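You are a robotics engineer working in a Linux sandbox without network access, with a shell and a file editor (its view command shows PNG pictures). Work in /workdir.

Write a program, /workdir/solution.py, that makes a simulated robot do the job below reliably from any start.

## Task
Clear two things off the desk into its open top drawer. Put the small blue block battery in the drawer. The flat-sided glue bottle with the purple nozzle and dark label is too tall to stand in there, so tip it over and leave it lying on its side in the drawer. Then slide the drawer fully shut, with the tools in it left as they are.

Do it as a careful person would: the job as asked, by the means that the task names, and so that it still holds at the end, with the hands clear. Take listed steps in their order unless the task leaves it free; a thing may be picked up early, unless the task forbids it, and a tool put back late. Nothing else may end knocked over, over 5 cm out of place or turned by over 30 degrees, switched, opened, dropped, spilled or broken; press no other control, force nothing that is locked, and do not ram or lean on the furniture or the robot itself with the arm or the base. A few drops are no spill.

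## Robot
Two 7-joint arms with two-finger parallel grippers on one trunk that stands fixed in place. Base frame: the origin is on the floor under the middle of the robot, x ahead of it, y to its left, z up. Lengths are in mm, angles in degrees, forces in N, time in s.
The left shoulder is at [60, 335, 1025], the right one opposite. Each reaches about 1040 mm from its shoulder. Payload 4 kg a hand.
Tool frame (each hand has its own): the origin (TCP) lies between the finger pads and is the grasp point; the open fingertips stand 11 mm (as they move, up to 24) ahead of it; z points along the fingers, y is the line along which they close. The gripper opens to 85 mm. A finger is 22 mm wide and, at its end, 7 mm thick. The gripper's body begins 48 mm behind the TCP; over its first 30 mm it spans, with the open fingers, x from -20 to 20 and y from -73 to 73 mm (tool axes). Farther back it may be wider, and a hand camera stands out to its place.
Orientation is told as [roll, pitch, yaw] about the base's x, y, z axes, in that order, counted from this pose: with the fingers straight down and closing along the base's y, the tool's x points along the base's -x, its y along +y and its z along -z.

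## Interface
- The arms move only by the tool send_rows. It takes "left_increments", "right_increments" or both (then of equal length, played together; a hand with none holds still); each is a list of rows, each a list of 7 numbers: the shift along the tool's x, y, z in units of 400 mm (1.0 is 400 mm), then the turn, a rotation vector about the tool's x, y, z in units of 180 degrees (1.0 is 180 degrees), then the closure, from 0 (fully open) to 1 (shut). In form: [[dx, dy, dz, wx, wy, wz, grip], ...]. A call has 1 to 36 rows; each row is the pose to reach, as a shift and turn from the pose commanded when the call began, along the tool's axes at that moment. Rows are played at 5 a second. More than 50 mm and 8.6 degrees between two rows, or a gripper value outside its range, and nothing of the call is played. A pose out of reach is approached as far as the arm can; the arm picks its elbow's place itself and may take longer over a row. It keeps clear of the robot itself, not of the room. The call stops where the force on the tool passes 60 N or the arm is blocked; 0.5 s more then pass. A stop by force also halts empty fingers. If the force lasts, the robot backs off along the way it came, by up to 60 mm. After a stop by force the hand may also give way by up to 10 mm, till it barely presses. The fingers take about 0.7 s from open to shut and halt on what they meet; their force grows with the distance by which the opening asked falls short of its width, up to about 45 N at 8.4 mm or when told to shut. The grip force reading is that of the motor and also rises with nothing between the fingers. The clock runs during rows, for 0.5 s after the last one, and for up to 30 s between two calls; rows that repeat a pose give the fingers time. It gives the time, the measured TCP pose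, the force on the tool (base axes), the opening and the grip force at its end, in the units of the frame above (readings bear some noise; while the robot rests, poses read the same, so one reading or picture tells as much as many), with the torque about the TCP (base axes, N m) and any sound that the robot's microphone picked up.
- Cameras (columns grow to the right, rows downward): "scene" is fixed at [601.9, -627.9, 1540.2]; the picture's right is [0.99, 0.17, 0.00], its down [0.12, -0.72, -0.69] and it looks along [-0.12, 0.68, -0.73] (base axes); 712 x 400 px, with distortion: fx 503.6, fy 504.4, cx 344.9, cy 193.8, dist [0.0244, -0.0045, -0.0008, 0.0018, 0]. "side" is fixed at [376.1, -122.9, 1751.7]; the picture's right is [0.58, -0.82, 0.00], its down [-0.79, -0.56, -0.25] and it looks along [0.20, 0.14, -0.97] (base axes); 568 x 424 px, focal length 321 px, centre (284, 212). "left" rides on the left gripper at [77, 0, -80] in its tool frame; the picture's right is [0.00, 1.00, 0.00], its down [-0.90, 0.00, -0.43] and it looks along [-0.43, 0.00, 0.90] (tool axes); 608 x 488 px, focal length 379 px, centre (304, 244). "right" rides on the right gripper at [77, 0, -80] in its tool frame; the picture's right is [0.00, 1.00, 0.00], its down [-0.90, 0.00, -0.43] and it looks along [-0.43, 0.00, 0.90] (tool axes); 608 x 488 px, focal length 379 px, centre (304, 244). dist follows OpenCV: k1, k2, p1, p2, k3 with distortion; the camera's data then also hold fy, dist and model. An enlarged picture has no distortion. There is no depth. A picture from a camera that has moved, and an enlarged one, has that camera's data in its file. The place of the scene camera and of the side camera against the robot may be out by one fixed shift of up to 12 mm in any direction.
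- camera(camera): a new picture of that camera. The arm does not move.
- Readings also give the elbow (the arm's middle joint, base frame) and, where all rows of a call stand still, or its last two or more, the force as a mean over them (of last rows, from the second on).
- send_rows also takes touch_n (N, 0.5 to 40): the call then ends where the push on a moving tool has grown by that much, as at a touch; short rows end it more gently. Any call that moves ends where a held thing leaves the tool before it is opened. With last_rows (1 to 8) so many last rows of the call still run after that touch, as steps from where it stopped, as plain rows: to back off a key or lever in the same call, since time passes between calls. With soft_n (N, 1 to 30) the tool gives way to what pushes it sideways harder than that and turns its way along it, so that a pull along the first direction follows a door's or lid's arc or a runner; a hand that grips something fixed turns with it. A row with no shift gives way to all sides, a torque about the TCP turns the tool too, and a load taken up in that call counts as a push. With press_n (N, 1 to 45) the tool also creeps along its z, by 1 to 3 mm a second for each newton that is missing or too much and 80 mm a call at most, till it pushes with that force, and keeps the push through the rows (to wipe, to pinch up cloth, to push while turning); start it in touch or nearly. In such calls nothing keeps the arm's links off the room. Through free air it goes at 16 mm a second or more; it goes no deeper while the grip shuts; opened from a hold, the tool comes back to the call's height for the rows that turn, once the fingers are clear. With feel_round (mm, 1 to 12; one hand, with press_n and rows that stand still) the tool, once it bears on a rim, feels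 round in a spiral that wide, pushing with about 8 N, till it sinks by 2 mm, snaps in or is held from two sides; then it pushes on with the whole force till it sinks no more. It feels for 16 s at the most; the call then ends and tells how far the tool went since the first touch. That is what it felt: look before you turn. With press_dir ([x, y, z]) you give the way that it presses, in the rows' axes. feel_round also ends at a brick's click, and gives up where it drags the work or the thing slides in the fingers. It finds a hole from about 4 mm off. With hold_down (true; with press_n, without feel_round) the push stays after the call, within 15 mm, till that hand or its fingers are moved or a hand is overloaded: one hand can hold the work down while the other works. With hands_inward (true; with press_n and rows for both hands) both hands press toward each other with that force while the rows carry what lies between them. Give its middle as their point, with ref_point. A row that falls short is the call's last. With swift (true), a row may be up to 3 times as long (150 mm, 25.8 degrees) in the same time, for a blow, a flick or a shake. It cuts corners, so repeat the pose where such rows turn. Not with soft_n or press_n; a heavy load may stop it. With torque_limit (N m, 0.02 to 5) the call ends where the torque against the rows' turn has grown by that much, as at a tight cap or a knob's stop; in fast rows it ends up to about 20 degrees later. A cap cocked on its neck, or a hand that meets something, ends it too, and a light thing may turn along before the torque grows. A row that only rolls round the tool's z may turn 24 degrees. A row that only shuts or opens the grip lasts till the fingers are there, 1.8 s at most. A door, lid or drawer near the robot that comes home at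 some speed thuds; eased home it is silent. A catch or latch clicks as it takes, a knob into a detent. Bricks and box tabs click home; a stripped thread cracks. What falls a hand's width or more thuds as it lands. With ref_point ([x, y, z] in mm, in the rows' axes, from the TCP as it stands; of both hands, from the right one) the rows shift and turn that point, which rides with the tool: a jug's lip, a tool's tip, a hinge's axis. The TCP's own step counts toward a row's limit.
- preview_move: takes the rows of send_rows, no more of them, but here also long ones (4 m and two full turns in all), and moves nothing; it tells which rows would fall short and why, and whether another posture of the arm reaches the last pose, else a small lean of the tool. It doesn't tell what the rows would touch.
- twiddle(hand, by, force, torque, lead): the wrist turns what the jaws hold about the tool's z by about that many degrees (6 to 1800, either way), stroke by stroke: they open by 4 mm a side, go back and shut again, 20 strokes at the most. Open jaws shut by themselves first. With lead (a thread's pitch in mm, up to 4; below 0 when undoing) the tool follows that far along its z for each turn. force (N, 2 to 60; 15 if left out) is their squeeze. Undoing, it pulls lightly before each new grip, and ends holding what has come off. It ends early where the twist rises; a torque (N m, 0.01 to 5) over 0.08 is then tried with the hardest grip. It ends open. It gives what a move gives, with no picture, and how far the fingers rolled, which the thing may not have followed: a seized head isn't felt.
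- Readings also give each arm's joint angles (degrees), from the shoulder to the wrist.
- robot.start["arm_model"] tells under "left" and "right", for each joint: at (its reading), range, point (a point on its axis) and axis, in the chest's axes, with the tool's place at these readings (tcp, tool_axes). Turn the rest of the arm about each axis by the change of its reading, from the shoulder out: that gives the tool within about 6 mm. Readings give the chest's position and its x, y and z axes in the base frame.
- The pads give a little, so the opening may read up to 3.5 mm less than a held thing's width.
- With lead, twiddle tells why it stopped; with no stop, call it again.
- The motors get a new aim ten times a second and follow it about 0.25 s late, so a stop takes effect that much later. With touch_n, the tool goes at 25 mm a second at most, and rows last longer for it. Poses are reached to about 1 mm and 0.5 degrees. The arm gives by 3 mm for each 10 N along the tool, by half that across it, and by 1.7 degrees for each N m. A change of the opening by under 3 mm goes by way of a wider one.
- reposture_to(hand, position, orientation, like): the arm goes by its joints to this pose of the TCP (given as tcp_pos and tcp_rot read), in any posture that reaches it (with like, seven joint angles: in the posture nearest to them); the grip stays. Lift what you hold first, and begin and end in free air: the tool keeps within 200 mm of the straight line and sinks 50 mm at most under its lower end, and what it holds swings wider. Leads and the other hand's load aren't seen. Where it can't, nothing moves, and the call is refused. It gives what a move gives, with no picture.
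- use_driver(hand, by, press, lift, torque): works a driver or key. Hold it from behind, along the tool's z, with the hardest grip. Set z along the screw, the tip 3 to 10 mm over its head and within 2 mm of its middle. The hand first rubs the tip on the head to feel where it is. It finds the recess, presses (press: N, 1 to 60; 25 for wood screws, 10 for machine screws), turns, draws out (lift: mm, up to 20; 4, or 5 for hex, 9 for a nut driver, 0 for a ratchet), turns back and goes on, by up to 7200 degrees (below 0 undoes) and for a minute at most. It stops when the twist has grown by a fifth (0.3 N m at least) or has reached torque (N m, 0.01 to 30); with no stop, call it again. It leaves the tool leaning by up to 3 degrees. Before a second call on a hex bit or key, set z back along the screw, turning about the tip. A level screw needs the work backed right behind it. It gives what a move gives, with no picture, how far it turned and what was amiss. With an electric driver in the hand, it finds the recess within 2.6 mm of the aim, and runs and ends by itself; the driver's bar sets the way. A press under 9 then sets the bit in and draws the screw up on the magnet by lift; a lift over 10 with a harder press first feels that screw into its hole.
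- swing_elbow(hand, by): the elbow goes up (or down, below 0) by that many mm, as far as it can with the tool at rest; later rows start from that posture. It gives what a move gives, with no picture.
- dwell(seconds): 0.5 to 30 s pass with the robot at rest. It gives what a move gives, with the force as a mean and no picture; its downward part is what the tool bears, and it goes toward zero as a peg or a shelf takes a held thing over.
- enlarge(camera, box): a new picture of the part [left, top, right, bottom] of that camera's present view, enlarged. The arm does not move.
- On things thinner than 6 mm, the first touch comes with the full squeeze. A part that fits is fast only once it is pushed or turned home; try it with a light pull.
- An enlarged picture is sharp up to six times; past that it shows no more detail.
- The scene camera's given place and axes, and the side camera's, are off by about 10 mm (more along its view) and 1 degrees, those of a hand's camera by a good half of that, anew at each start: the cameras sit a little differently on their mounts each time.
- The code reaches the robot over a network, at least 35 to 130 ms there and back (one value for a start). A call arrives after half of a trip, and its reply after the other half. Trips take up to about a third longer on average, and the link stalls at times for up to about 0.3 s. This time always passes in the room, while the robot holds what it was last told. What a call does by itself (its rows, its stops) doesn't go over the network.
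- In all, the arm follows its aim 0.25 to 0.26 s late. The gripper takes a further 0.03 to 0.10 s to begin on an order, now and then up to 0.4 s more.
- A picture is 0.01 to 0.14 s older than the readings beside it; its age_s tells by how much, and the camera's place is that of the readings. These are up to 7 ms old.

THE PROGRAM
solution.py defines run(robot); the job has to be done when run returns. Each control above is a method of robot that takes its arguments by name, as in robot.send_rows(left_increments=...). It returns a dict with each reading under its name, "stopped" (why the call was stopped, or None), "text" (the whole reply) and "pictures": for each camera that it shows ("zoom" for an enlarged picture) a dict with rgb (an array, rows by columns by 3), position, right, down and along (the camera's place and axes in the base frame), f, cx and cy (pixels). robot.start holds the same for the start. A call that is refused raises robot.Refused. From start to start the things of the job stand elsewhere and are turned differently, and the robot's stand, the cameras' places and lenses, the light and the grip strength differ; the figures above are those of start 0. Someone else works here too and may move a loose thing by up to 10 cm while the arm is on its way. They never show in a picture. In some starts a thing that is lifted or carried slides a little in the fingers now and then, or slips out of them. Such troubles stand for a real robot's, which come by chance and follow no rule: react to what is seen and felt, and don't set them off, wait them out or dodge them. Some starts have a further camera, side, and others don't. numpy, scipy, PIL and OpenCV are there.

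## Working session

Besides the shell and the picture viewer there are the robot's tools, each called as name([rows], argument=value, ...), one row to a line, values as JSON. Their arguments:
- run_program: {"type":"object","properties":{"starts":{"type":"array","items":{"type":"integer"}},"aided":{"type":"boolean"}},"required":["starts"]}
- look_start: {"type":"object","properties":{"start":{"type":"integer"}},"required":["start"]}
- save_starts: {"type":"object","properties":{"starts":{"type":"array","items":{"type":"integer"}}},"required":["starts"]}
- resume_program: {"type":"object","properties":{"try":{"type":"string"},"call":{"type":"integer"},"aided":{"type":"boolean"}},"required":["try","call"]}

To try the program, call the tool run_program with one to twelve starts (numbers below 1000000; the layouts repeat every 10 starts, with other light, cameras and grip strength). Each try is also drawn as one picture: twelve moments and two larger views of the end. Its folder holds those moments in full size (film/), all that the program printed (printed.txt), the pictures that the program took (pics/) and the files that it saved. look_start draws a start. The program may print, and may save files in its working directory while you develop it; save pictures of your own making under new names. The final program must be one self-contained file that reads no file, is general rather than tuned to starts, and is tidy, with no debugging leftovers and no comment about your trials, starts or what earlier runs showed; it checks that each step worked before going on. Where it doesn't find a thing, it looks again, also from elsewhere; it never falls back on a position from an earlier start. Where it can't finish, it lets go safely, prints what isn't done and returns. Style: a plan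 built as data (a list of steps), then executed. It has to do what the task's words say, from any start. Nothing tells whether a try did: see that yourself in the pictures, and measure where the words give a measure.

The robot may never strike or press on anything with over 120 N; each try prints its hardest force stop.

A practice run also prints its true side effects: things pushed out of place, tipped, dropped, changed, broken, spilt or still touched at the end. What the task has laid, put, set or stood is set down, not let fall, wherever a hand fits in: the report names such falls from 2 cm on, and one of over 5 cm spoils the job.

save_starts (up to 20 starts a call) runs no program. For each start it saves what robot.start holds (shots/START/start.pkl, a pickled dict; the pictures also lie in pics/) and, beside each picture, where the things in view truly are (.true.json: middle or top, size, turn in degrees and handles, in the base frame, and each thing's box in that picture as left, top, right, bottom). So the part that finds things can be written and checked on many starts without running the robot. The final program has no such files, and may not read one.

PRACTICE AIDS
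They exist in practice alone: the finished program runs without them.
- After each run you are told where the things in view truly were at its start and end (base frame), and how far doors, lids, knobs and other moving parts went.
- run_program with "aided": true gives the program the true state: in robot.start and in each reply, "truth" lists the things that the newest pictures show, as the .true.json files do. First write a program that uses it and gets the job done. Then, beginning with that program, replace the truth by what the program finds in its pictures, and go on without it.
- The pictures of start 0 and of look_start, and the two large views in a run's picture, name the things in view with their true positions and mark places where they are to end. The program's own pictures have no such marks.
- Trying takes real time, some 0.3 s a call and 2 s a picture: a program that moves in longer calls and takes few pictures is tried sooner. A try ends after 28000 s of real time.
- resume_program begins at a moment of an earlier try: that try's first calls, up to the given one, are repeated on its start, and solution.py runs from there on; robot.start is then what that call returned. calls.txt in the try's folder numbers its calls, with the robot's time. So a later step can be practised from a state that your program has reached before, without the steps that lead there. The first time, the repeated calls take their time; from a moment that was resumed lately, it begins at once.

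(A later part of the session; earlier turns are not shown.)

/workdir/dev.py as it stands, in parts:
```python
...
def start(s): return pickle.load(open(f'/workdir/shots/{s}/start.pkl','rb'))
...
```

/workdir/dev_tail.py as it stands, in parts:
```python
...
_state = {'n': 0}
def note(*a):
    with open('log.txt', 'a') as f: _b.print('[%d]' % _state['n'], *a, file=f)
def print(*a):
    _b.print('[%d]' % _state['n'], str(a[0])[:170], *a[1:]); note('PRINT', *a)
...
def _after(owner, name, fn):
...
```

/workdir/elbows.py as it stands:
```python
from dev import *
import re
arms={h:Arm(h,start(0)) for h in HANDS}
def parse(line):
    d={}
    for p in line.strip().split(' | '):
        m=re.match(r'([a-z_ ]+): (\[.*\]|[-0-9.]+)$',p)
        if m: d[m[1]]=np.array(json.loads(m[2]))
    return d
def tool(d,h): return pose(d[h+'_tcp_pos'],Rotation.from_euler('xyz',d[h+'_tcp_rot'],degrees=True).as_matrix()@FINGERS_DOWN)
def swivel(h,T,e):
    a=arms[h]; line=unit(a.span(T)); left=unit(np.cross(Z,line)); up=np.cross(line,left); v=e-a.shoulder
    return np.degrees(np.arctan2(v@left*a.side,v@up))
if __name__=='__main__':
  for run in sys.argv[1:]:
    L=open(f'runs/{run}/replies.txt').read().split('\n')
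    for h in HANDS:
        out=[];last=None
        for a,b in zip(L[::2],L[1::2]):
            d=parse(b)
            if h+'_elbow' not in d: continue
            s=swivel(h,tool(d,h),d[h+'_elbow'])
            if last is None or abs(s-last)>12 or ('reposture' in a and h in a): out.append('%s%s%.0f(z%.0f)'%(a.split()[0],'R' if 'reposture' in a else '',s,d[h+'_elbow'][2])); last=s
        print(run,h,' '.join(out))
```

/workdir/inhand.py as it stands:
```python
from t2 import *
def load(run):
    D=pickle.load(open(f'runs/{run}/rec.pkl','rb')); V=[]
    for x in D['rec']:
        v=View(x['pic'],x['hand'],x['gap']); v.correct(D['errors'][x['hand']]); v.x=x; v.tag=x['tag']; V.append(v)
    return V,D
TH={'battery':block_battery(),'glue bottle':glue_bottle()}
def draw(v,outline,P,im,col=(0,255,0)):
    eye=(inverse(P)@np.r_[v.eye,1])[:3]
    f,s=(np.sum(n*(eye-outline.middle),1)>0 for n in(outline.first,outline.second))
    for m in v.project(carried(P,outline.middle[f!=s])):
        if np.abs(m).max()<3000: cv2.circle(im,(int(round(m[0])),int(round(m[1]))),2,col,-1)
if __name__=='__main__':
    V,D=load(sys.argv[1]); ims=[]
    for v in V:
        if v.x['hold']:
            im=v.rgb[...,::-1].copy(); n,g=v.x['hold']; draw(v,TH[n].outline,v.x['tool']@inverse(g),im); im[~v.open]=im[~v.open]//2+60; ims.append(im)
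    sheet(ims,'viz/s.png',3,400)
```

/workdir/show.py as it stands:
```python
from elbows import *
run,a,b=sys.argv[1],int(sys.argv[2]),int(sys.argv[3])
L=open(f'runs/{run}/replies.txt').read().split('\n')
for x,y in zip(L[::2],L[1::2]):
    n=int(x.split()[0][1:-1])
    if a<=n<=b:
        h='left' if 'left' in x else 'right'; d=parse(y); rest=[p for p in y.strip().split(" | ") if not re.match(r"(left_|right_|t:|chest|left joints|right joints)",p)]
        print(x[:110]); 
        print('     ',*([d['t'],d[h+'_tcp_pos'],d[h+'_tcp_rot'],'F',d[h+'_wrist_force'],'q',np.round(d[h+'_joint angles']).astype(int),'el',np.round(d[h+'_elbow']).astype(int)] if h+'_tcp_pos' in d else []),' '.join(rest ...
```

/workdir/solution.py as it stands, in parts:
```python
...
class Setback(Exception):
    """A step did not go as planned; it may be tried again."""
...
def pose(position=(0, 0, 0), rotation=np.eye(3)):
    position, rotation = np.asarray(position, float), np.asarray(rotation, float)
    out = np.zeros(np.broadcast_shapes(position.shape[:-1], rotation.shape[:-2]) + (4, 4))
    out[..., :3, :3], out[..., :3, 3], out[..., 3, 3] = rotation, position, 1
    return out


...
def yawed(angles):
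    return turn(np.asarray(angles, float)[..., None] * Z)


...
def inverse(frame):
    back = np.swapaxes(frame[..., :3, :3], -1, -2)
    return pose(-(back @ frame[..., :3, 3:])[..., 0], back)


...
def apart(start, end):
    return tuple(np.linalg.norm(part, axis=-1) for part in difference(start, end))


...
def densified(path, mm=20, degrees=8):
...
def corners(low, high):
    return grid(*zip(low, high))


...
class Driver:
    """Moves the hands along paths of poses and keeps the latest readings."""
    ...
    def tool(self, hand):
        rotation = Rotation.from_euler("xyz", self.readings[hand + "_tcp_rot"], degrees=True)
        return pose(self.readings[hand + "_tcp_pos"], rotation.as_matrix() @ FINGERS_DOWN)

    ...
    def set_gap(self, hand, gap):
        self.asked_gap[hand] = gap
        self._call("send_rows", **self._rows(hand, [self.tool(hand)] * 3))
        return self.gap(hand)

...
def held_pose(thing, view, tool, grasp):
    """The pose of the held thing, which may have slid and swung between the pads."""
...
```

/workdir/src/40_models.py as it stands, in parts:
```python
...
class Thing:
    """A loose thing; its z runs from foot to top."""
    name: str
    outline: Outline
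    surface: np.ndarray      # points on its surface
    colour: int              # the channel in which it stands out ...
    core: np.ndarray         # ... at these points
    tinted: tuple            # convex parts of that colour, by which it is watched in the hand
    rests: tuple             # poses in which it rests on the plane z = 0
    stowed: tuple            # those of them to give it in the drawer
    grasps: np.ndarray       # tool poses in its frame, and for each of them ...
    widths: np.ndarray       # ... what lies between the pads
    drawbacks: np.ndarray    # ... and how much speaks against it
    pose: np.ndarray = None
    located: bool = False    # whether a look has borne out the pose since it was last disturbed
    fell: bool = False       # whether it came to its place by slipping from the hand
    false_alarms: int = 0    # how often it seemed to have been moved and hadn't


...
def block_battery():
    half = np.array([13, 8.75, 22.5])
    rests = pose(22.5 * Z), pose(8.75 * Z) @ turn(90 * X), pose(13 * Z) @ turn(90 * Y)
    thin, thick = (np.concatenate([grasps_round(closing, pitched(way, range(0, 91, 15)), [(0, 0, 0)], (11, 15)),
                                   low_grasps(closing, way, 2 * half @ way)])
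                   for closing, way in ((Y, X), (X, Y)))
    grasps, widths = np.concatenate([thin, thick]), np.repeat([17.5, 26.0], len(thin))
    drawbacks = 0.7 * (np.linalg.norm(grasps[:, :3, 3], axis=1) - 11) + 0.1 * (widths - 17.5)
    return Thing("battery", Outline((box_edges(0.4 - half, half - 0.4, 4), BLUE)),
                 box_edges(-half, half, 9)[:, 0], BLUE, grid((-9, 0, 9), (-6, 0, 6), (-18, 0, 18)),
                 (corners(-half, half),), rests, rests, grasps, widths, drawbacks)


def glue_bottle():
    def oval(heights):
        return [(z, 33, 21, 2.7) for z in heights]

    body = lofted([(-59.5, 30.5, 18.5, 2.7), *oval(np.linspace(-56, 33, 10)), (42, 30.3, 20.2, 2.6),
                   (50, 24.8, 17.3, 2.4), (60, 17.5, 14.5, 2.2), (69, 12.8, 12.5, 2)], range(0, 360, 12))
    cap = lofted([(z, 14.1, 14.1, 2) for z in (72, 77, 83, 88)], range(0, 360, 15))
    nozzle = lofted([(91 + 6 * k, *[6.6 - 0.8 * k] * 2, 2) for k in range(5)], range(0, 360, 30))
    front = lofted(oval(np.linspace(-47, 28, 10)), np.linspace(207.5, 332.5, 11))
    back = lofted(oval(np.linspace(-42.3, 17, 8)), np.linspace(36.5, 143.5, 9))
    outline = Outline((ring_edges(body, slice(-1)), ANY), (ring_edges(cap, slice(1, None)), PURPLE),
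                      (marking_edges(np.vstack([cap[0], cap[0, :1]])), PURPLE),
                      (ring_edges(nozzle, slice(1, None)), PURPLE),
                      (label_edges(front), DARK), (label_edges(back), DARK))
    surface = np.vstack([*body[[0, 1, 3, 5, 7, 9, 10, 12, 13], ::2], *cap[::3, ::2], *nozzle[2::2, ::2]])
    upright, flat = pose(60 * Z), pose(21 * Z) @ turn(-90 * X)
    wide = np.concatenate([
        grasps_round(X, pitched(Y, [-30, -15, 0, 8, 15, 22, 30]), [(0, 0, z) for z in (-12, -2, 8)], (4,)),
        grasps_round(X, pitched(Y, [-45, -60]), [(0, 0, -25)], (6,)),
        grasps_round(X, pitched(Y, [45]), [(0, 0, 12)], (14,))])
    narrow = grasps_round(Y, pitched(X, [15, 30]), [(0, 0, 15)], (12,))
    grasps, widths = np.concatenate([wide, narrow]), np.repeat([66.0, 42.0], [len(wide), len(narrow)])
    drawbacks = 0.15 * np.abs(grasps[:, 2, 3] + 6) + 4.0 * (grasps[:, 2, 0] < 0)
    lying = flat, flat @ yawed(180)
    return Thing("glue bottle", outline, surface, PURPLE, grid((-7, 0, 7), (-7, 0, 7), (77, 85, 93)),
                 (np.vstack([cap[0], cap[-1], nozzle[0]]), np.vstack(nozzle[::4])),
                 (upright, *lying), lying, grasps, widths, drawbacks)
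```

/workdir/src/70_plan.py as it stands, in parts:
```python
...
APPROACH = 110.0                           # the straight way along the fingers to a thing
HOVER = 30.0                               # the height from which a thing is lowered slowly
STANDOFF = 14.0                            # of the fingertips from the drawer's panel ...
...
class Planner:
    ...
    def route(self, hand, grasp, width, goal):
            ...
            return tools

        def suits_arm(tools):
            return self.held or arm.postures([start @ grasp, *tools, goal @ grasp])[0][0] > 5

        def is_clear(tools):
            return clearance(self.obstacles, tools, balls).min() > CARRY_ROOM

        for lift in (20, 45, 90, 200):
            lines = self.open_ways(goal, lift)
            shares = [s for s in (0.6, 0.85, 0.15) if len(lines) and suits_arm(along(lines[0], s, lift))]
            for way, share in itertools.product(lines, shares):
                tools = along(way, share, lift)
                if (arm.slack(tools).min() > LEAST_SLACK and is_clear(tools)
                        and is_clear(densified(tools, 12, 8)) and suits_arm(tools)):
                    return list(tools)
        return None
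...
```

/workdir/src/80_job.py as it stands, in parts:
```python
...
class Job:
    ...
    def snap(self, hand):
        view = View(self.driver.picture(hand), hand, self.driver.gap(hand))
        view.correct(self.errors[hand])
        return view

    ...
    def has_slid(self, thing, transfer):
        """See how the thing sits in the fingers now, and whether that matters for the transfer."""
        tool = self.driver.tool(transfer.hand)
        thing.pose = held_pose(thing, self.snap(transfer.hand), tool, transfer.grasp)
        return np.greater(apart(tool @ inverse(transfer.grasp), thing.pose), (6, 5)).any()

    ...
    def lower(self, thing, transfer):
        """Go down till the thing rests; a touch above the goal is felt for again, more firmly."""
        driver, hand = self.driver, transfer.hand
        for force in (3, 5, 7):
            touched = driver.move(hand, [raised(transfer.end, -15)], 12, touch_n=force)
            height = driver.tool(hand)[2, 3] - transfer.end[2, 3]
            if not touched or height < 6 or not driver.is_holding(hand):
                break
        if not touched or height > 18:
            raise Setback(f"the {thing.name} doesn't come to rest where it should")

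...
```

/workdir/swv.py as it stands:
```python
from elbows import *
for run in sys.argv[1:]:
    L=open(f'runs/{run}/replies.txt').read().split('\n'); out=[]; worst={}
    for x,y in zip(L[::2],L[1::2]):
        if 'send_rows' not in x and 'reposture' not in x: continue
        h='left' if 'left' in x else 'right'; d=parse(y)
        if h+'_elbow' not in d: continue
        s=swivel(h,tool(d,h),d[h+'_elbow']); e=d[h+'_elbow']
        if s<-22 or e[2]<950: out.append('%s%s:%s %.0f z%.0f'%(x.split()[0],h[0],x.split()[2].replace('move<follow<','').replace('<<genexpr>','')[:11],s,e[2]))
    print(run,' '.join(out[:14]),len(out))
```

```bash
cd /workdir && cat > msgs.py <<'EOF'
import glob,re,collections,sys
C=collections.defaultdict(list)
for f in sorted(glob.glob(f'runs/{sys.argv[1]}*/replies.txt')):
    L=open(f).read().split('\n')
    for x,y in zip(L[::2],L[1::2]):
        for p in y.strip().split(' | '):
            if re.match(r'(left_|right_|t:|chest|left joints|right joints|taken|every row|hardest)',p) or 'changed by as much' in p: continue
            k=re.sub(r'[-0-9.]+','#',p); k=re.sub(r'(#, )+#','#',k); k=re.sub('left|right','X',k)
            if 'would fall short' in k: k='would fall short'
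            C[k[:150]].append(f.split('/')[1].split('start')[1]+x.split()[0]+x.split()[2].replace('move<','').replace('follow<','').replace('<genexpr>','')[:7])
for k,v in C.items(): print(len(v),k,'\n      ',' '.join(v[:(14 if 'would' not in k else 0)]))
EOF
python msgs.py 012; python swv.py $(ls runs | grep ^012); for s in 13 17; do echo == $s; grep -v "confirm\|reposture" runs/012_start$s/log.txt | cut -c1-190; done; grep -h " slid " runs/012_start1[69]/log.txt; python inhand.py 012_start13
```

```text
3 would fall short 
       
1 stopped in row # (X hand): the held thing X the tool; the commanded pose is now the measured one 
       17[100]carry<d
012_start13 [2]l:travel<park -37 z1412 1
012_start16 [113]l:carry<deliv -26 z1236 [115]l:carry<deliv -26 z1144 [117]l:move<lower< -26 z1115 [118]l:set_gap<is_ -26 z1115 [119]l:set_gap<del -26 z1114 [120]l:deliver<sto -24 z1216 [121]l:travel<look -27 z1354 [123]l:travel<look -28 z1357 [124]l:set_gap<loo -28 z1357 9
012_start17 [2]l:travel<park -36 z1412 [12]r:travel<look -27 z1326 [54]l:travel<look -24 z1340 [106]l:travel<look -24 z1365 [107]l:set_gap<loo -24 z1365 [159]l:move<slide< -27 z1216 [160]l:slide<shut -26 z1218 [161]l:slide<shut -32 z1256 8
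012_start19  0
== 13
[0] desk True [ 758.6 -109.7  750. ] [ 427.9 -129.2  750. ] q 0.24
[29] doubts [5.  6.1]
[29] desk False [ 690.6 -119.4  750.9] [ 429.5 -119.8  750.9] q 0.63
[29] locate battery 8 0.49 [904.6 222.7 773.4] [ 0.  0. 10.] False
[29] locate glue bottle 8 0.61 [776.3 130.7 810.9] [ 0.  0. 10.] False
[42] slid drawer False 369.6
[56] widened 372.7 best bottle room 18.4
[70] took battery ('left w26 grasp [ 0.  6. 10.] [-0.  -0.5 -0.9] cam 0.5 goal [100. 450.  22.] [0. 0. 1.] lift 53', 26.2, 33.5)
[72]   slid False [ 0.1 -1.   2.1 -1.2 -0.5  0. ] gap 26.2
[74]   slid True [-0.  -2.6  7.5  0.3 -0.   0. ] gap 26.2
[74] reroute False left w26 grasp [ 0.  6. 10.] [-0.  -0.5 -0.9] cam 0.5 goal [100. 450.  22.] [0. 0. 1.] lift 53 10
[75] lowered [0.5 0.4 5.9]
[78] delivered battery fell False [790.3 330.1 773.4] [-0.  0. 10.]
[86] locate battery 2 0.62 [792.5 332.  773.4] [ 0.  0. 10.] [2.9 3.1]
[98] took battery ('left w26 grasp [ 0.  6. 10.] [-0.  -0.5 -0.9] cam 0.5 goal [-157. -132. -134.] [0. 0. 1.] lift 233', 26.3, 33.7)
[100]   slid False [-0.   0.3 -0.3  0.3  0.  -0. ] gap 26.3
[102]   slid False [ 0.1 -0.6 -1.6  0.5 -0.5  0. ] gap 26.3
[105]   slid False [ 0.  -0.6 -1.5  0.2 -0.2  0. ] gap 26.3
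[111] lowered [0.1 0.2 9.9]
[114] delivered battery fell False [ 534.1 -251.4  617.4] [ 0. -0. 10.]
[123] locate battery 2 0.54 [ 533.4 -252.8  617.4] [ 0.  0. 10.] [  1.6 177.7]
[137] took glue bottle ('left w66 grasp [  0.   4. -11.] [-0.  -1.  -0.3] cam 1.0 goal [ -81.   66. -135.] [-0.7  0.7  0. ] lift 69', 65.2, 34.0)
[139]   slid False [ 0.1 -2.1 -1.7 -0.3  0.5  0. ] gap 65.2
[141]   slid False [ 0.1 -1.2 -2.3  1.7  0.4  0. ] gap 65.2
[143]   slid False [ 0.  -1.3 -2.5  1.7  0.2  0. ] gap 65.2
[144] lowered [-0.   0.5  1.8]
[147] delivered glue bottle fell False [610.  -53.3 615.9] [-7.5  6.6 -0. ]
[155] locate glue bottle 2 0.41 [615.8 -49.4 615.9] [-8.  6.  0.] [7.  4.5]
[163] locate glue bottle 4 0.42 [615.5 -49.8 615.9] [-8.  6.  0.] [6.5 4.5]
[176] slid drawer False 51.7
[190] slid drawer True 0.4
[193] PRINT Done.
[193] cpu 149 t 472.3
== 17
[0] desk True [612. 371. 750.] [428.3 187.7 750. ] q 0.44
[30] doubts [2.6 4.9]
[30] desk False [607.1 368.2 752.5] [424.4 184.9 752.5] q 0.57
[30] locate battery 8 0.63 [480.8 768.1 775. ] [ 0.  0. 10.] False
[30] locate glue bottle 8 0.59 [518.2 521.7 812.5] [ 0.  0. 10.] False
[41] slid drawer False 370.5
[55] widened 370.4 best bottle room 19.2
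[67] took battery ('left w26 grasp [ 0. -0. 11.] [ 0.  0. -1.] cam 0.0 goal [-224.  -42. -134.] [0. 0. 1.] lift 56', 26.3, 38.0)
[69]   slid False [-0.1 -1.7 -2.   0.1  0.2  0. ] gap 26.3
[71]   slid False [-0.1  0.3  0.4 -0.7  0.3  0. ] gap 26.3
[73]   slid False [-0.  -1.5 -1.2  0.2  0.2  0. ] gap 26.3
[74] lowered [ 1.4 -1.4  0.5]
[77] delivered battery fell False [478.9 179.  619.1] [ 0. -0. 10.]
[85] locate battery 2 0.59 [477.5 178.2 619. ] [ 0.  0. 10.] [1.6 0.8]
[97] took glue bottle ('left w66 grasp [ 0. 10. 22.] [-0.  -0.7 -0.7] cam -0.7 goal [ -66.   82. -135.] [-0.4 -0.9  0. ] lift 104', 64.6, 37.4)
[99]   slid False [-0.3 -1.9 -2.2  0.6  0.6 -0. ] gap 64.6
[100] PRINT carrying the glue bottle: the left hand was stopped on its way: stopped in row 12 (left hand): the held thing left the tool; the commanded pose is now the measured one
[104] delivered glue bottle fell True [567.6 478.4 806.5] [ 4.3 -6.3  6.5]
[111] locate glue bottle 2 0.75 [554.5 485.4 773.5] [ 7.8 -6.2  0. ] [36.2 43.6]
[123] took glue bottle ('left w66 grasp [  0.   4. -12.] [-0. -1.  0.] cam 1.0 goal [ -82.   74. -135.] [-0.8  0.6  0. ] lift 48', 65.2, 37.5)
[125]   slid False [-0.  -1.  -0.   0.2 -0.1  0. ] gap 65.2
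[127]   slid False [ 0.  -0.2  0.6  0.3  0.1  0. ] gap 65.2
[129]   slid False [ 0.1 -3.   0.4  4.3  0.4 -0. ] gap 65.2
[130] lowered [-0.5  0.8  4.8]
[133] delivered glue bottle fell False [496.1 362.9 617.7] [-9.9 -1.6  0. ]
[144] locate glue bottle 2 0.42 [497.7 358.  617.5] [-10.   -0.9   0. ] [5.2 3.9]
[150] locate glue bottle 4 0.42 [497.7 357.8 617.5] [-10.   -0.9   0. ] [5.4 3.8]
[161] slid drawer False 52.3
[175] slid drawer True -0.6
[178] PRINT Done.
[178] cpu 86 t 423.4
[45] slid drawer False 370.2
[78]   slid False [ 0.6 -0.1 -0.2 -0.3 -0.  -0. ] gap 17.6
[80]   slid False [ 0.2  0.  -0.1  0.1  0.9  0. ] gap 17.6
[83]   slid False [ 0.1 -0.  -0.1 -0.   0.1  0. ] gap 17.6
[112]   slid False [-0.   1.1 -1.8 -0.  -0.1  0. ] gap 65.4
[114]   slid False [-0.  -1.1 -2.3 -0.2 -0.1 -0. ] gap 65.4
[116]   slid False [-0.  -0.1 -3.  -0.1 -0.  -0. ] gap 65.4
[143] slid drawer True 0.3
[40] slid drawer False 370.6
[69]   slid False [-0.4  0.3  0.9  1.4 -0.1  0. ] gap 17.8
[71]   slid True [-1.6  0.7 -1.9  3.8 -5.9  0.1] gap 17.8
[74]   slid False [-0.  -0.  -1.1 -0.  -0.1 -0. ] gap 17.8
[76]   slid False [-1.1  0.1  2.8  0.6 -0.8  0. ] gap 17.8
[102]   slid False [0.1 1.  1.1 0.1 1.  0. ] gap 65.3
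[104]   slid False [ 0.   0.7 -0.   0.4  0.7 -0. ] gap 64.6
[106]   slid False [ 0.   1.  -0.2  0.4  0.6  0. ] gap 64.6
[131] slid drawer False 77.6
[145] slid drawer False 19.5
[161] slid drawer True -0.5
```

View /workdir/viz/s.png

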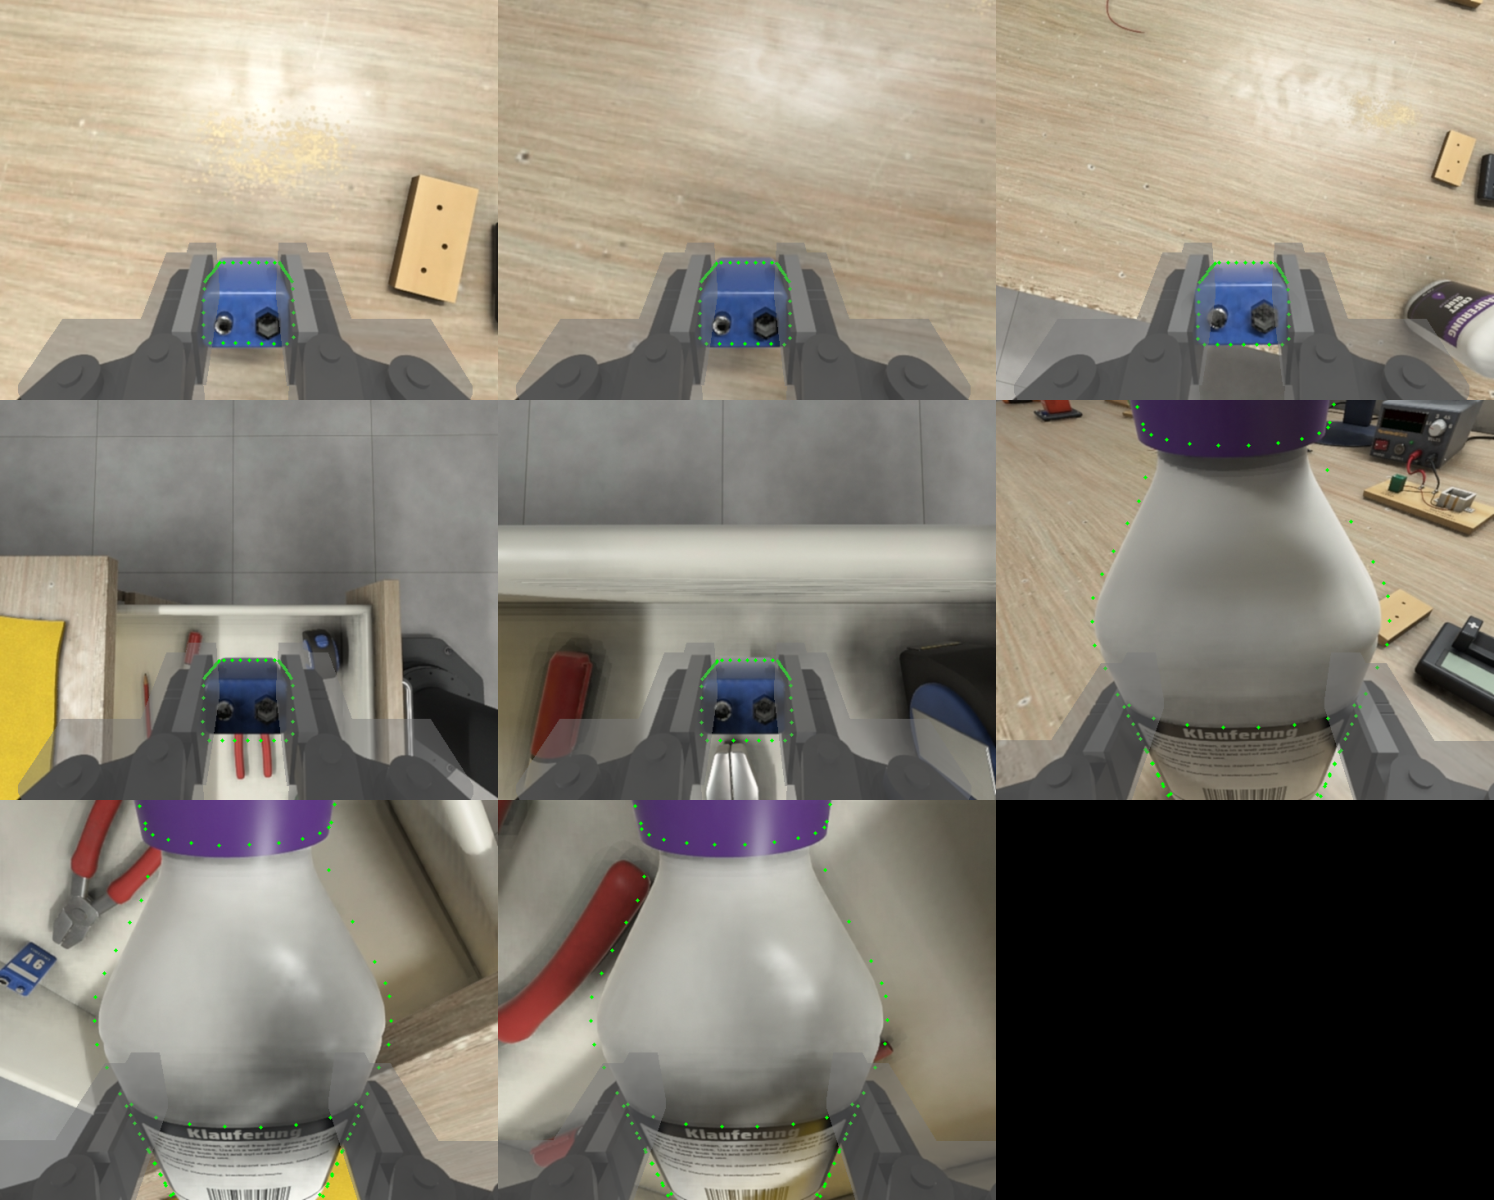

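```bash
cd /workdir && python show.py 012_start13 73 78 | cut -c1-250;  python show.py 012_start13 103 114 | cut -c1-250; grep -h lowered runs/0{08,09,12}*/log.txt | awk '{print $NF}' | tr -d ']' | sort -n | tr '\n' ' '
```

```text
[73] send_rows move<follow<carry<deliver<stow {'left_increments': 10} 
      188.7 [785.1 329.9 803.9] [  -0.1   29.7 -170.3] F [ 0.5  0.3 -0.3] q [  4  53   3  78  12  21 -23] el [ 394  310 1278] 
[74] camera picture<_snap2<has_slid<carry<deliver {'camera': 'left'} 
      taken
[75] send_rows move<lower<deliver<stow<succeeds {'left_increments': 19, 'touch_n': 3} 
      192.8 [785.1 330.1 788.8] [   0.2   30.1 -170.2] F [-0.5  0.1  0.4] q [  4  54   3  78  12  18 -23] el [ 399  312 1268] stopped in row 10 (left hand): the force on the tool changed by as much as was asked; the commanded pose now lies on the row
[76] send_rows set_gap<is_holding<deliver<stow<succeeds {'left_increments': 3} 
      194.1 [784.9 329.1 788.9] [   0.1   30.1 -169.7] F [ 0.6 -0.6  0.1] q [  5  54   4  78  12  18 -24] el [ 401  308 1272] 
[77] send_rows set_gap<deliver<stow<succeeds<run {'left_increments': 3} 
      195.4 [784.9 329.2 788.9] [   0.2   30.1 -169.7] F [-0.2  0.5 -0.8] q [  5  54   4  78  12  18 -24] el [ 401  308 1272] 
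[78] send_rows move<follow<deliver<stow<succeeds {'left_increments': 10} 
      198.0 [730.4 320.1 884.7] [   0.2   30.1 -169.7] F [ 1.   1.2 -0.6] q [  6  40   4  88  11  23 -24] el [ 331  306 1348] 
[103] send_rows move<follow<carry<deliver<stow {'left_increments': 20, 'touch_n': 5} 
      257.6 [ 535.4 -247.   818.3] [ 0.  30.  90.2] F [-0.5 -0.2 -0.6] q [ 28  64 -34  59  11  41  44] el [ 396  158 1215] 
[104] send_rows move<follow<carry<deliver<stow {'left_increments': 20, 'touch_n': 5} 
      265.0 [ 534.1 -246.4  657.1] [ 0.  30.  90.2] F [ 0.6  0.  -0.7] q [ 29  79 -32  58  13  29  48] el [ 425  138 1111] 
[105] camera picture<_snap2<has_slid<carry<deliver {'camera': 'left'} 
      taken
[106] send_rows move<lower<deliver<stow<succeeds {'left_increments': 22, 'touch_n': 3} 
      268.7 [ 534.2 -246.   636.8] [ 0.  30.  90.1] F [0.2 0.  0.9] q [ 29  81 -32  57  14  28  49] el [ 426  136 1093] stopped in row 11 (left hand): the force on the tool changed by as much as was asked; the commanded pose now lies on the row's lin
[107] send_rows set_gap<is_holding<lower<deliver<stow {'left_increments': 3} 
      270.7 [ 534.2 -246.1  636.8] [ 0.  30.  90.2] F [0.2 0.7 1.5] q [ 29  81 -32  57  13  28  49] el [ 427  136 1095] 
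[108] send_rows move<lower<deliver<stow<succeeds {'left_increments': 14, 'touch_n': 5} 
      272.2 [ 534.2 -245.5  636.8] [ 0.  30.  90.1] F [ 1.1 -1.   1.4] q [ 29  81 -32  57  13  28  49] el [ 427  136 1097] stopped in row 4 (left hand): the force on the tool changed by as much as was asked; the commanded pose now lies on the row's l
[109] send_rows set_gap<is_holding<lower<deliver<stow {'left_increments': 3} 
      273.4 [ 534.4 -245.5  636.8] [ 0.  29.9 90.2] F [-0.6  0.   1. ] q [ 29  81 -32  57  13  28  49] el [ 424  136 1096] 
[110] send_rows move<lower<deliver<stow<succeeds {'left_increments': 14, 'touch_n': 7} 
      275.1 [ 534.2 -245.7  636.8] [ 0.  29.9 90.1] F [ 0.5 -0.3  0.7] q [ 29  81 -32  57  14  28  49] el [ 426  135 1093] stopped in row 5 (left hand): the force on the tool changed by as much as was asked; the commanded pose now lies on the row's l
[111] send_rows set_gap<is_holding<lower<deliver<stow {'left_increments': 3} 
      276.3 [ 534.1 -245.9  636.8] [ 0.  29.9 90.2] F [0.1 0.8 0.9] q [ 29  81 -32  57  13  28  49] el [ 426  135 1093] 
[112] send_rows set_gap<is_holding<deliver<stow<succeeds {'left_increments': 3} 
      277.5 [ 534.1 -245.9  636.8] [ 0.  29.9 90.2] F [0.6 0.1 0.3] q [ 29  81 -32  57  13  28  49] el [ 426  135 1093] 
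[113] send_rows set_gap<deliver<stow<succeeds<run {'left_increments': 3} 
      279.1 [ 534.  -245.9  636.8] [ 0.  29.9 90.2] F [-0.6  0.   0.5] q [ 29  81 -32  57  13  28  49] el [ 426  135 1093] 
[114] send_rows move<follow<deliver<stow<succeeds {'left_increments': 10} 
      281.7 [ 534.7 -190.5  732.4] [ 0.  30.  90.2] F [ 0.3 -0.1  0. ] q [ 22  68 -34  71  13  29  48] el [ 428  192 1185] 
-4.5 -2.8 -2.4 -1.6 -1.3 -0.5 -0.5 -0.4 -0.3 -0.3 -0.2 -0.2 -0.1 -0.1 -0.1        0.1 0.2 0.4 0.4 0.5 0.6 0.6 0.8 0.9 1.7 1.8 2.4 2.5 3.8 4.5 4.6 4.8 4.8 5.4 5.9 9.9 11.4 
```

```bash
cd /workdir && for d in runs/007_* runs/008_* runs/009_* runs/012_*; do [ -f $d/log.txt ] && echo $d $(grep "took" $d/log.txt | grep -v None | sed -E 's/.*took (battery|glue bottle) \(.(left|right) w([0-9]+).*goal \[ *([-0-9]+)\. +([-0-9]+)\..*lift ([0-9]+).*/\1:\2:w\3:(\4,\5):L\6/; s/glue bottle/G/; s/battery/B/'); done; python t8.py 1 2 3 4 5 6 7 8 9 10 | cut -c1-170
```

```text
runs/007_start1
runs/007_start2
runs/007_start3
runs/008_start4 B:left:w18:(-233,-32):L53 G:left:w66:(-81,70):L70
runs/008_start5 B:left:w26:(-144,-132):L53 G:left:w42:(125,150):L98 G:left:w66:(-82,74):L68
runs/008_start6 B:left:w18:(-164,118):L234 G:left:w66:(-78,62):L70
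runs/008_start7 B:left:w26:(-213,-42):L53 B:left:w26:(-213,-52):L53 G:left:w66:(-73,78):L89
runs/008_start8 B:left:w18:(-174,128):L53 G:right:w66:(-94,98):L69
runs/008_start9 B:right:w18:(-215,-52):L54 G:left:w66:(-75,66):L80
runs/009_start11 G:right:w66:(100,150):L79 B:left:w26:(-153,-132):L52 G:right:w66:(-97,98):L68
runs/009_start12 G:left:w42:(100,475):L101 B:left:w18:(-225,-42):L56 G:left:w66:(-79,70):L79
runs/009_start13 B:left:w26:(75,450):L53 B:left:w26:(-236,-32):L233 G:right:w66:(-96,94):L69
runs/009_start14 B:left:w18:(-224,-32):L56 G:left:w66:(-82,86):L69
runs/009_start15 B:left:w26:(-222,-42):L54 G:left:w42:(150,150):L99 G:right:w66:(-92,98):L70
runs/009_start16 B:left:w18:(-162,118):L235 B:left:w26:(-162,118):L229 G:left:w66:(-80,90):L89
runs/009_start17 B:left:w18:(-214,-52):L56 B:left:w18:(-214,-52):L56 G:left:w66:(-82,78):L82
runs/009_start18 B:left:w18:(-215,-52):L54 G:right:w66:(-99,98):L69
runs/009_start19
runs/009_start20 B:left:w18:(-172,118):L53 G:left:w42:(125,300):L97 G:right:w66:(-92,94):L68
runs/012_start13 B:left:w26:(100,450):L53 B:left:w26:(-157,-132):L233 G:left:w66:(-81,66):L69
runs/012_start16 B:left:w18:(-223,-42):L233 G:left:w66:(-77,66):L71
runs/012_start17 B:left:w26:(-224,-42):L56 G:left:w66:(-66,82):L104 G:left:w66:(-82,74):L48
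runs/012_start19 B:right:w18:(-216,-42):L54 G:right:w66:(-88,98):L79
1 battery NONE 10.2
1 glue bottle t 5.8 margins [50, 45, 40] lift 20 right 66.0 [ 0.   3.7 -0.5] [-0.  -0.9 -0.4] [100. 150.  60.]
1 battery t 4.6 margins [50, 45, 40] lift 20 left 26.0 [ 0.  -5.5  9.5] [ 0.   0.5 -0.9] [-146.  -132.  -133.5]
1 glue bottle t 5.0 margins [37, 14, 2] lift 20 right 66.0 [  0.    3.7 -10.5] [-0.  -0.9 -0.4] [ -80.   82. -135.]
2 battery NONE 8.1
2 glue bottle t 5.9 margins [50, 45, 40] lift 20 left 42.0 [-10.4   0.   21. ] [ 0.9  0.  -0.5] [100. 175.  60.]
2 battery t 6.7 margins [50, 45, 40] lift 20 left 17.5 [-7.5  0.  13. ] [ 0.5  0.  -0.9] [-216.   -52.  -133.5]
2 glue bottle t 5.5 margins [40, 11, -29] lift 20 right 66.0 [  0.   -3.9 -11. ] [ 0.   1.  -0.3] [ -80.   82. -135.]
3 battery t 77.6 margins [50, 45, 40] lift 20 left 26.0 [ 0.  -5.5  9.5] [ 0.   0.5 -0.9] [100.  450.   22.5]
3 battery t 11.9 margins [50, 45, 40] lift 200 left 26.0 [ 0.  -5.5  9.5] [ 0.   0.5 -0.9] [-146.  -132.  -133.5]
3 glue bottle t 5.8 margins [37, 2, 1] lift 20 right 66.0 [  0.    3.7 -10.5] [-0.  -0.9 -0.4] [ -80.   82. -135.]
4 battery t 7.5 margins [20, -14, -49] lift 20 left 17.5 [ 5.5 -0.   9.5] [-0.5  0.  -0.9] [-226.   -32.  -133.5]
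4 glue bottle t 6.5 margins [16, 14, 6] lift 20 left 66.0 [  0.    3.9 -11. ] [-0.  -1.  -0.3] [ -80.   82. -135.]
5 battery t 6.4 margins [31, 5, -23] lift 20 left 26.0 [ 0.  -2.8 10.6] [ 0.   0.3 -1. ] [-216.   -42.  -133.5]
5 glue bottle t 14.2 margins [50, 45, 40] lift 20 left 42.0 [-11.6   0.   18.1] [ 1.   0.  -0.3] [150. 150.  60.]
5 glue bottle t 6.6 margins [40, 14, 5] lift 20 right 66.0 [  0.   -3.7 -10.5] [ 0.   0.9 -0.4] [ -80.   86. -135.]
6 battery t 8.9 margins [50, 45, 40] lift 200 left 17.5 [-5.5  0.   9.5] [ 0.5  0.  -0.9] [-226.   -32.  -133.5]
6 glue bottle t 6.7 margins [9, 0, -33] lift 20 left 66.0 [  0.   -3.7 -10.5] [ 0.   0.9 -0.4] [ -80.   74. -135.]
7 battery t 8.5 margins [50, 40, 29] lift 20 left 26.0 [ 0. -0. 11.] [ 0.  0. -1.] [-216.   -42.  -133.5]
7 glue bottle t 8.0 margins [15, -2, -27] lift 20 left 66.0 [  0.    3.5 -10. ] [-0.  -0.9 -0.5] [ -80.   90. -135.]
8 battery t 8.7 margins [50, 45, 40] lift 20 left 26.0 [ 0.   2.8 10.6] [-0.  -0.3 -1. ] [-166.   108.  -133.5]
8 glue bottle t 5.5 margins [44, 25, 3] lift 20 right 66.0 [  0.   -3.7 -10.5] [ 0.   0.9 -0.4] [ -80.   82. -135.]
9 battery t 8.6 margins [50, 45, 40] lift 20 right 17.5 [-0.  0. 11.] [ 0.  0. -1.] [-216.   -42.  -133.5]
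9 glue bottle t 5.9 margins [40, 12, 11] lift 20 right 66.0 [  0.   -3.9 -11. ] [ 0.   1.  -0.3] [ -80.   94. -135.]
10 battery t 8.7 margins [50, 45, 40] lift 20 left 17.5 [ 0. -0. 11.] [-0.  0. -1.] [-226.   -32.  -133.5]
10 glue bottle t 12.5 margins [50, 45, 40] lift 20 left 42.0 [11.6 -0.  18.1] [-1.   0.  -0.3] [125. 300.  60.]
10 glue bottle t 5.6 margins [39, 9, -31] lift 20 right 66.0 [  0.    3.9 -11. ] [-0.  -1.  -0.3] [ -84.   90. -135.]
```

```bash
cd /workdir && cat > sub.py <<'EOF'
def sub(p,*pairs):
    s=open(p).read()
    for a,b in pairs:
        assert s.count(a)==1,(p,a,s.count(a))
        s=s.replace(a,b)
    open(p,'w').write(s)
EOF
python - <<'EOF'
from sub import sub
sub('src/40_models.py',
("                 (corners(-half, half),), rests, rests, grasps","                 (), 28.0, rests, rests, grasps"),
("""    tinted: tuple            # convex parts of that colour, by which it is watched in the hand
""","""    tinted: tuple            # convex parts of that colour, by which it is watched in the hand
    unseen_slide: float      # how far it may slide down in the fingers unnoticed
"""),
("""np.vstack(nozzle[::4])),
""","""np.vstack(nozzle[::4])), 12.0,
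"""),
("drawbacks = 0.15 * np.abs(grasps[:, 2, 3] + 6) + 4.0 * (grasps[:, 2, 0] < 0)",
 "height, camera_down = grasps[:, 2, 3], grasps[:, 2, 0] < 0\n    drawbacks = 0.15 * np.abs(height + 6) + 0.3 * np.maximum(height - 10, 0) + 4.0 * camera_down"))
sub('src/70_plan.py',
("HOVER = 30.0 ","HOVER = 35.0 "),
("for lift in (20, 45, 90, 200):","for lift in (self.thing.unseen_slide + 8, 55, 100, 200):"))
sub('src/80_job.py',
('''        thing.pose = held_pose(thing, self.snap(transfer.hand), tool, transfer.grasp)
        return np.greater(apart(tool @ inverse(transfer.grasp), thing.pose), (6, 5)).any()''',
'''        thing.pose = expected = tool @ inverse(transfer.grasp)
        if thing.tinted:
            thing.pose = held_pose(thing, self.snap(transfer.hand), tool, transfer.grasp)
        return np.greater(apart(expected, thing.pose), (6, 5)).any()'''),
("if not touched or height > 18:","if not touched or height > thing.unseen_slide + 6:"))
EOF
cat > dev_faults.py <<'EOF'

# dev only: drop the held thing somewhere on its route, and displace the believed poses
_fault = {}
_follow0 = Driver.follow
def _follow1(self, hand, path, speed=220, **guard):
    f = _sys._getframe(1)
    if f.f_code.co_name == 'carry' and speed == 130:
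        thing, tr = f.f_locals['thing'], f.f_locals['transfer']
        if thing.name in _fault['drop'] and tr.goal[2, 3] < 740:
            share = _fault['drop'].pop(thing.name)
            poses = densified([self.tool(hand), *path], 3, 2); k = int(share * (len(poses) - 1))
            _follow0(self, hand, list(poses[:k + 1][::-8][::-1]), speed)
            asked = self.asked_gap[hand]; self.set_gap(hand, tr.width + 8); self.set_gap(hand, asked)
            print('FAULT drop', thing.name, '%.2f' % share, (inverse(_state['job'].room.desk) @ self.tool(hand) @ inverse(tr.grasp))[:3, 3])
            raise Setback('dropped on purpose')
    return _follow0(self, hand, path, speed, **guard)
Driver.follow = _follow1
def _shift(r, j):
    for t in j.room.things:
        if _fault['rng'].random() < MOVE_P:
            a, d = _fault['rng'].uniform(0, 6.3), _fault['rng'].uniform(10, 100)
            t.pose = pose((d * np.cos(a), d * np.sin(a), 0)) @ t.pose @ yawed(_fault['rng'].uniform(-20, 20)); note('FAULT shift', t.name, round(d))
_after(Job, 'widen', _shift)
MOVE_P = 0.5
_run1 = run
def run(robot):
    rng = _fault['rng'] = np.random.default_rng(int(robot.start['pictures']['scene']['rgb'].sum()))
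    _fault['drop'] = {'battery': rng.uniform(0.45, 1.0), 'glue bottle': rng.uniform(0.55, 1.0)}
    _run1(robot)
EOF
cat src/[0-9]*.py dev_tail.py dev_faults.py > solution.py && python -c "import solution"
```

```text
(no output)
```

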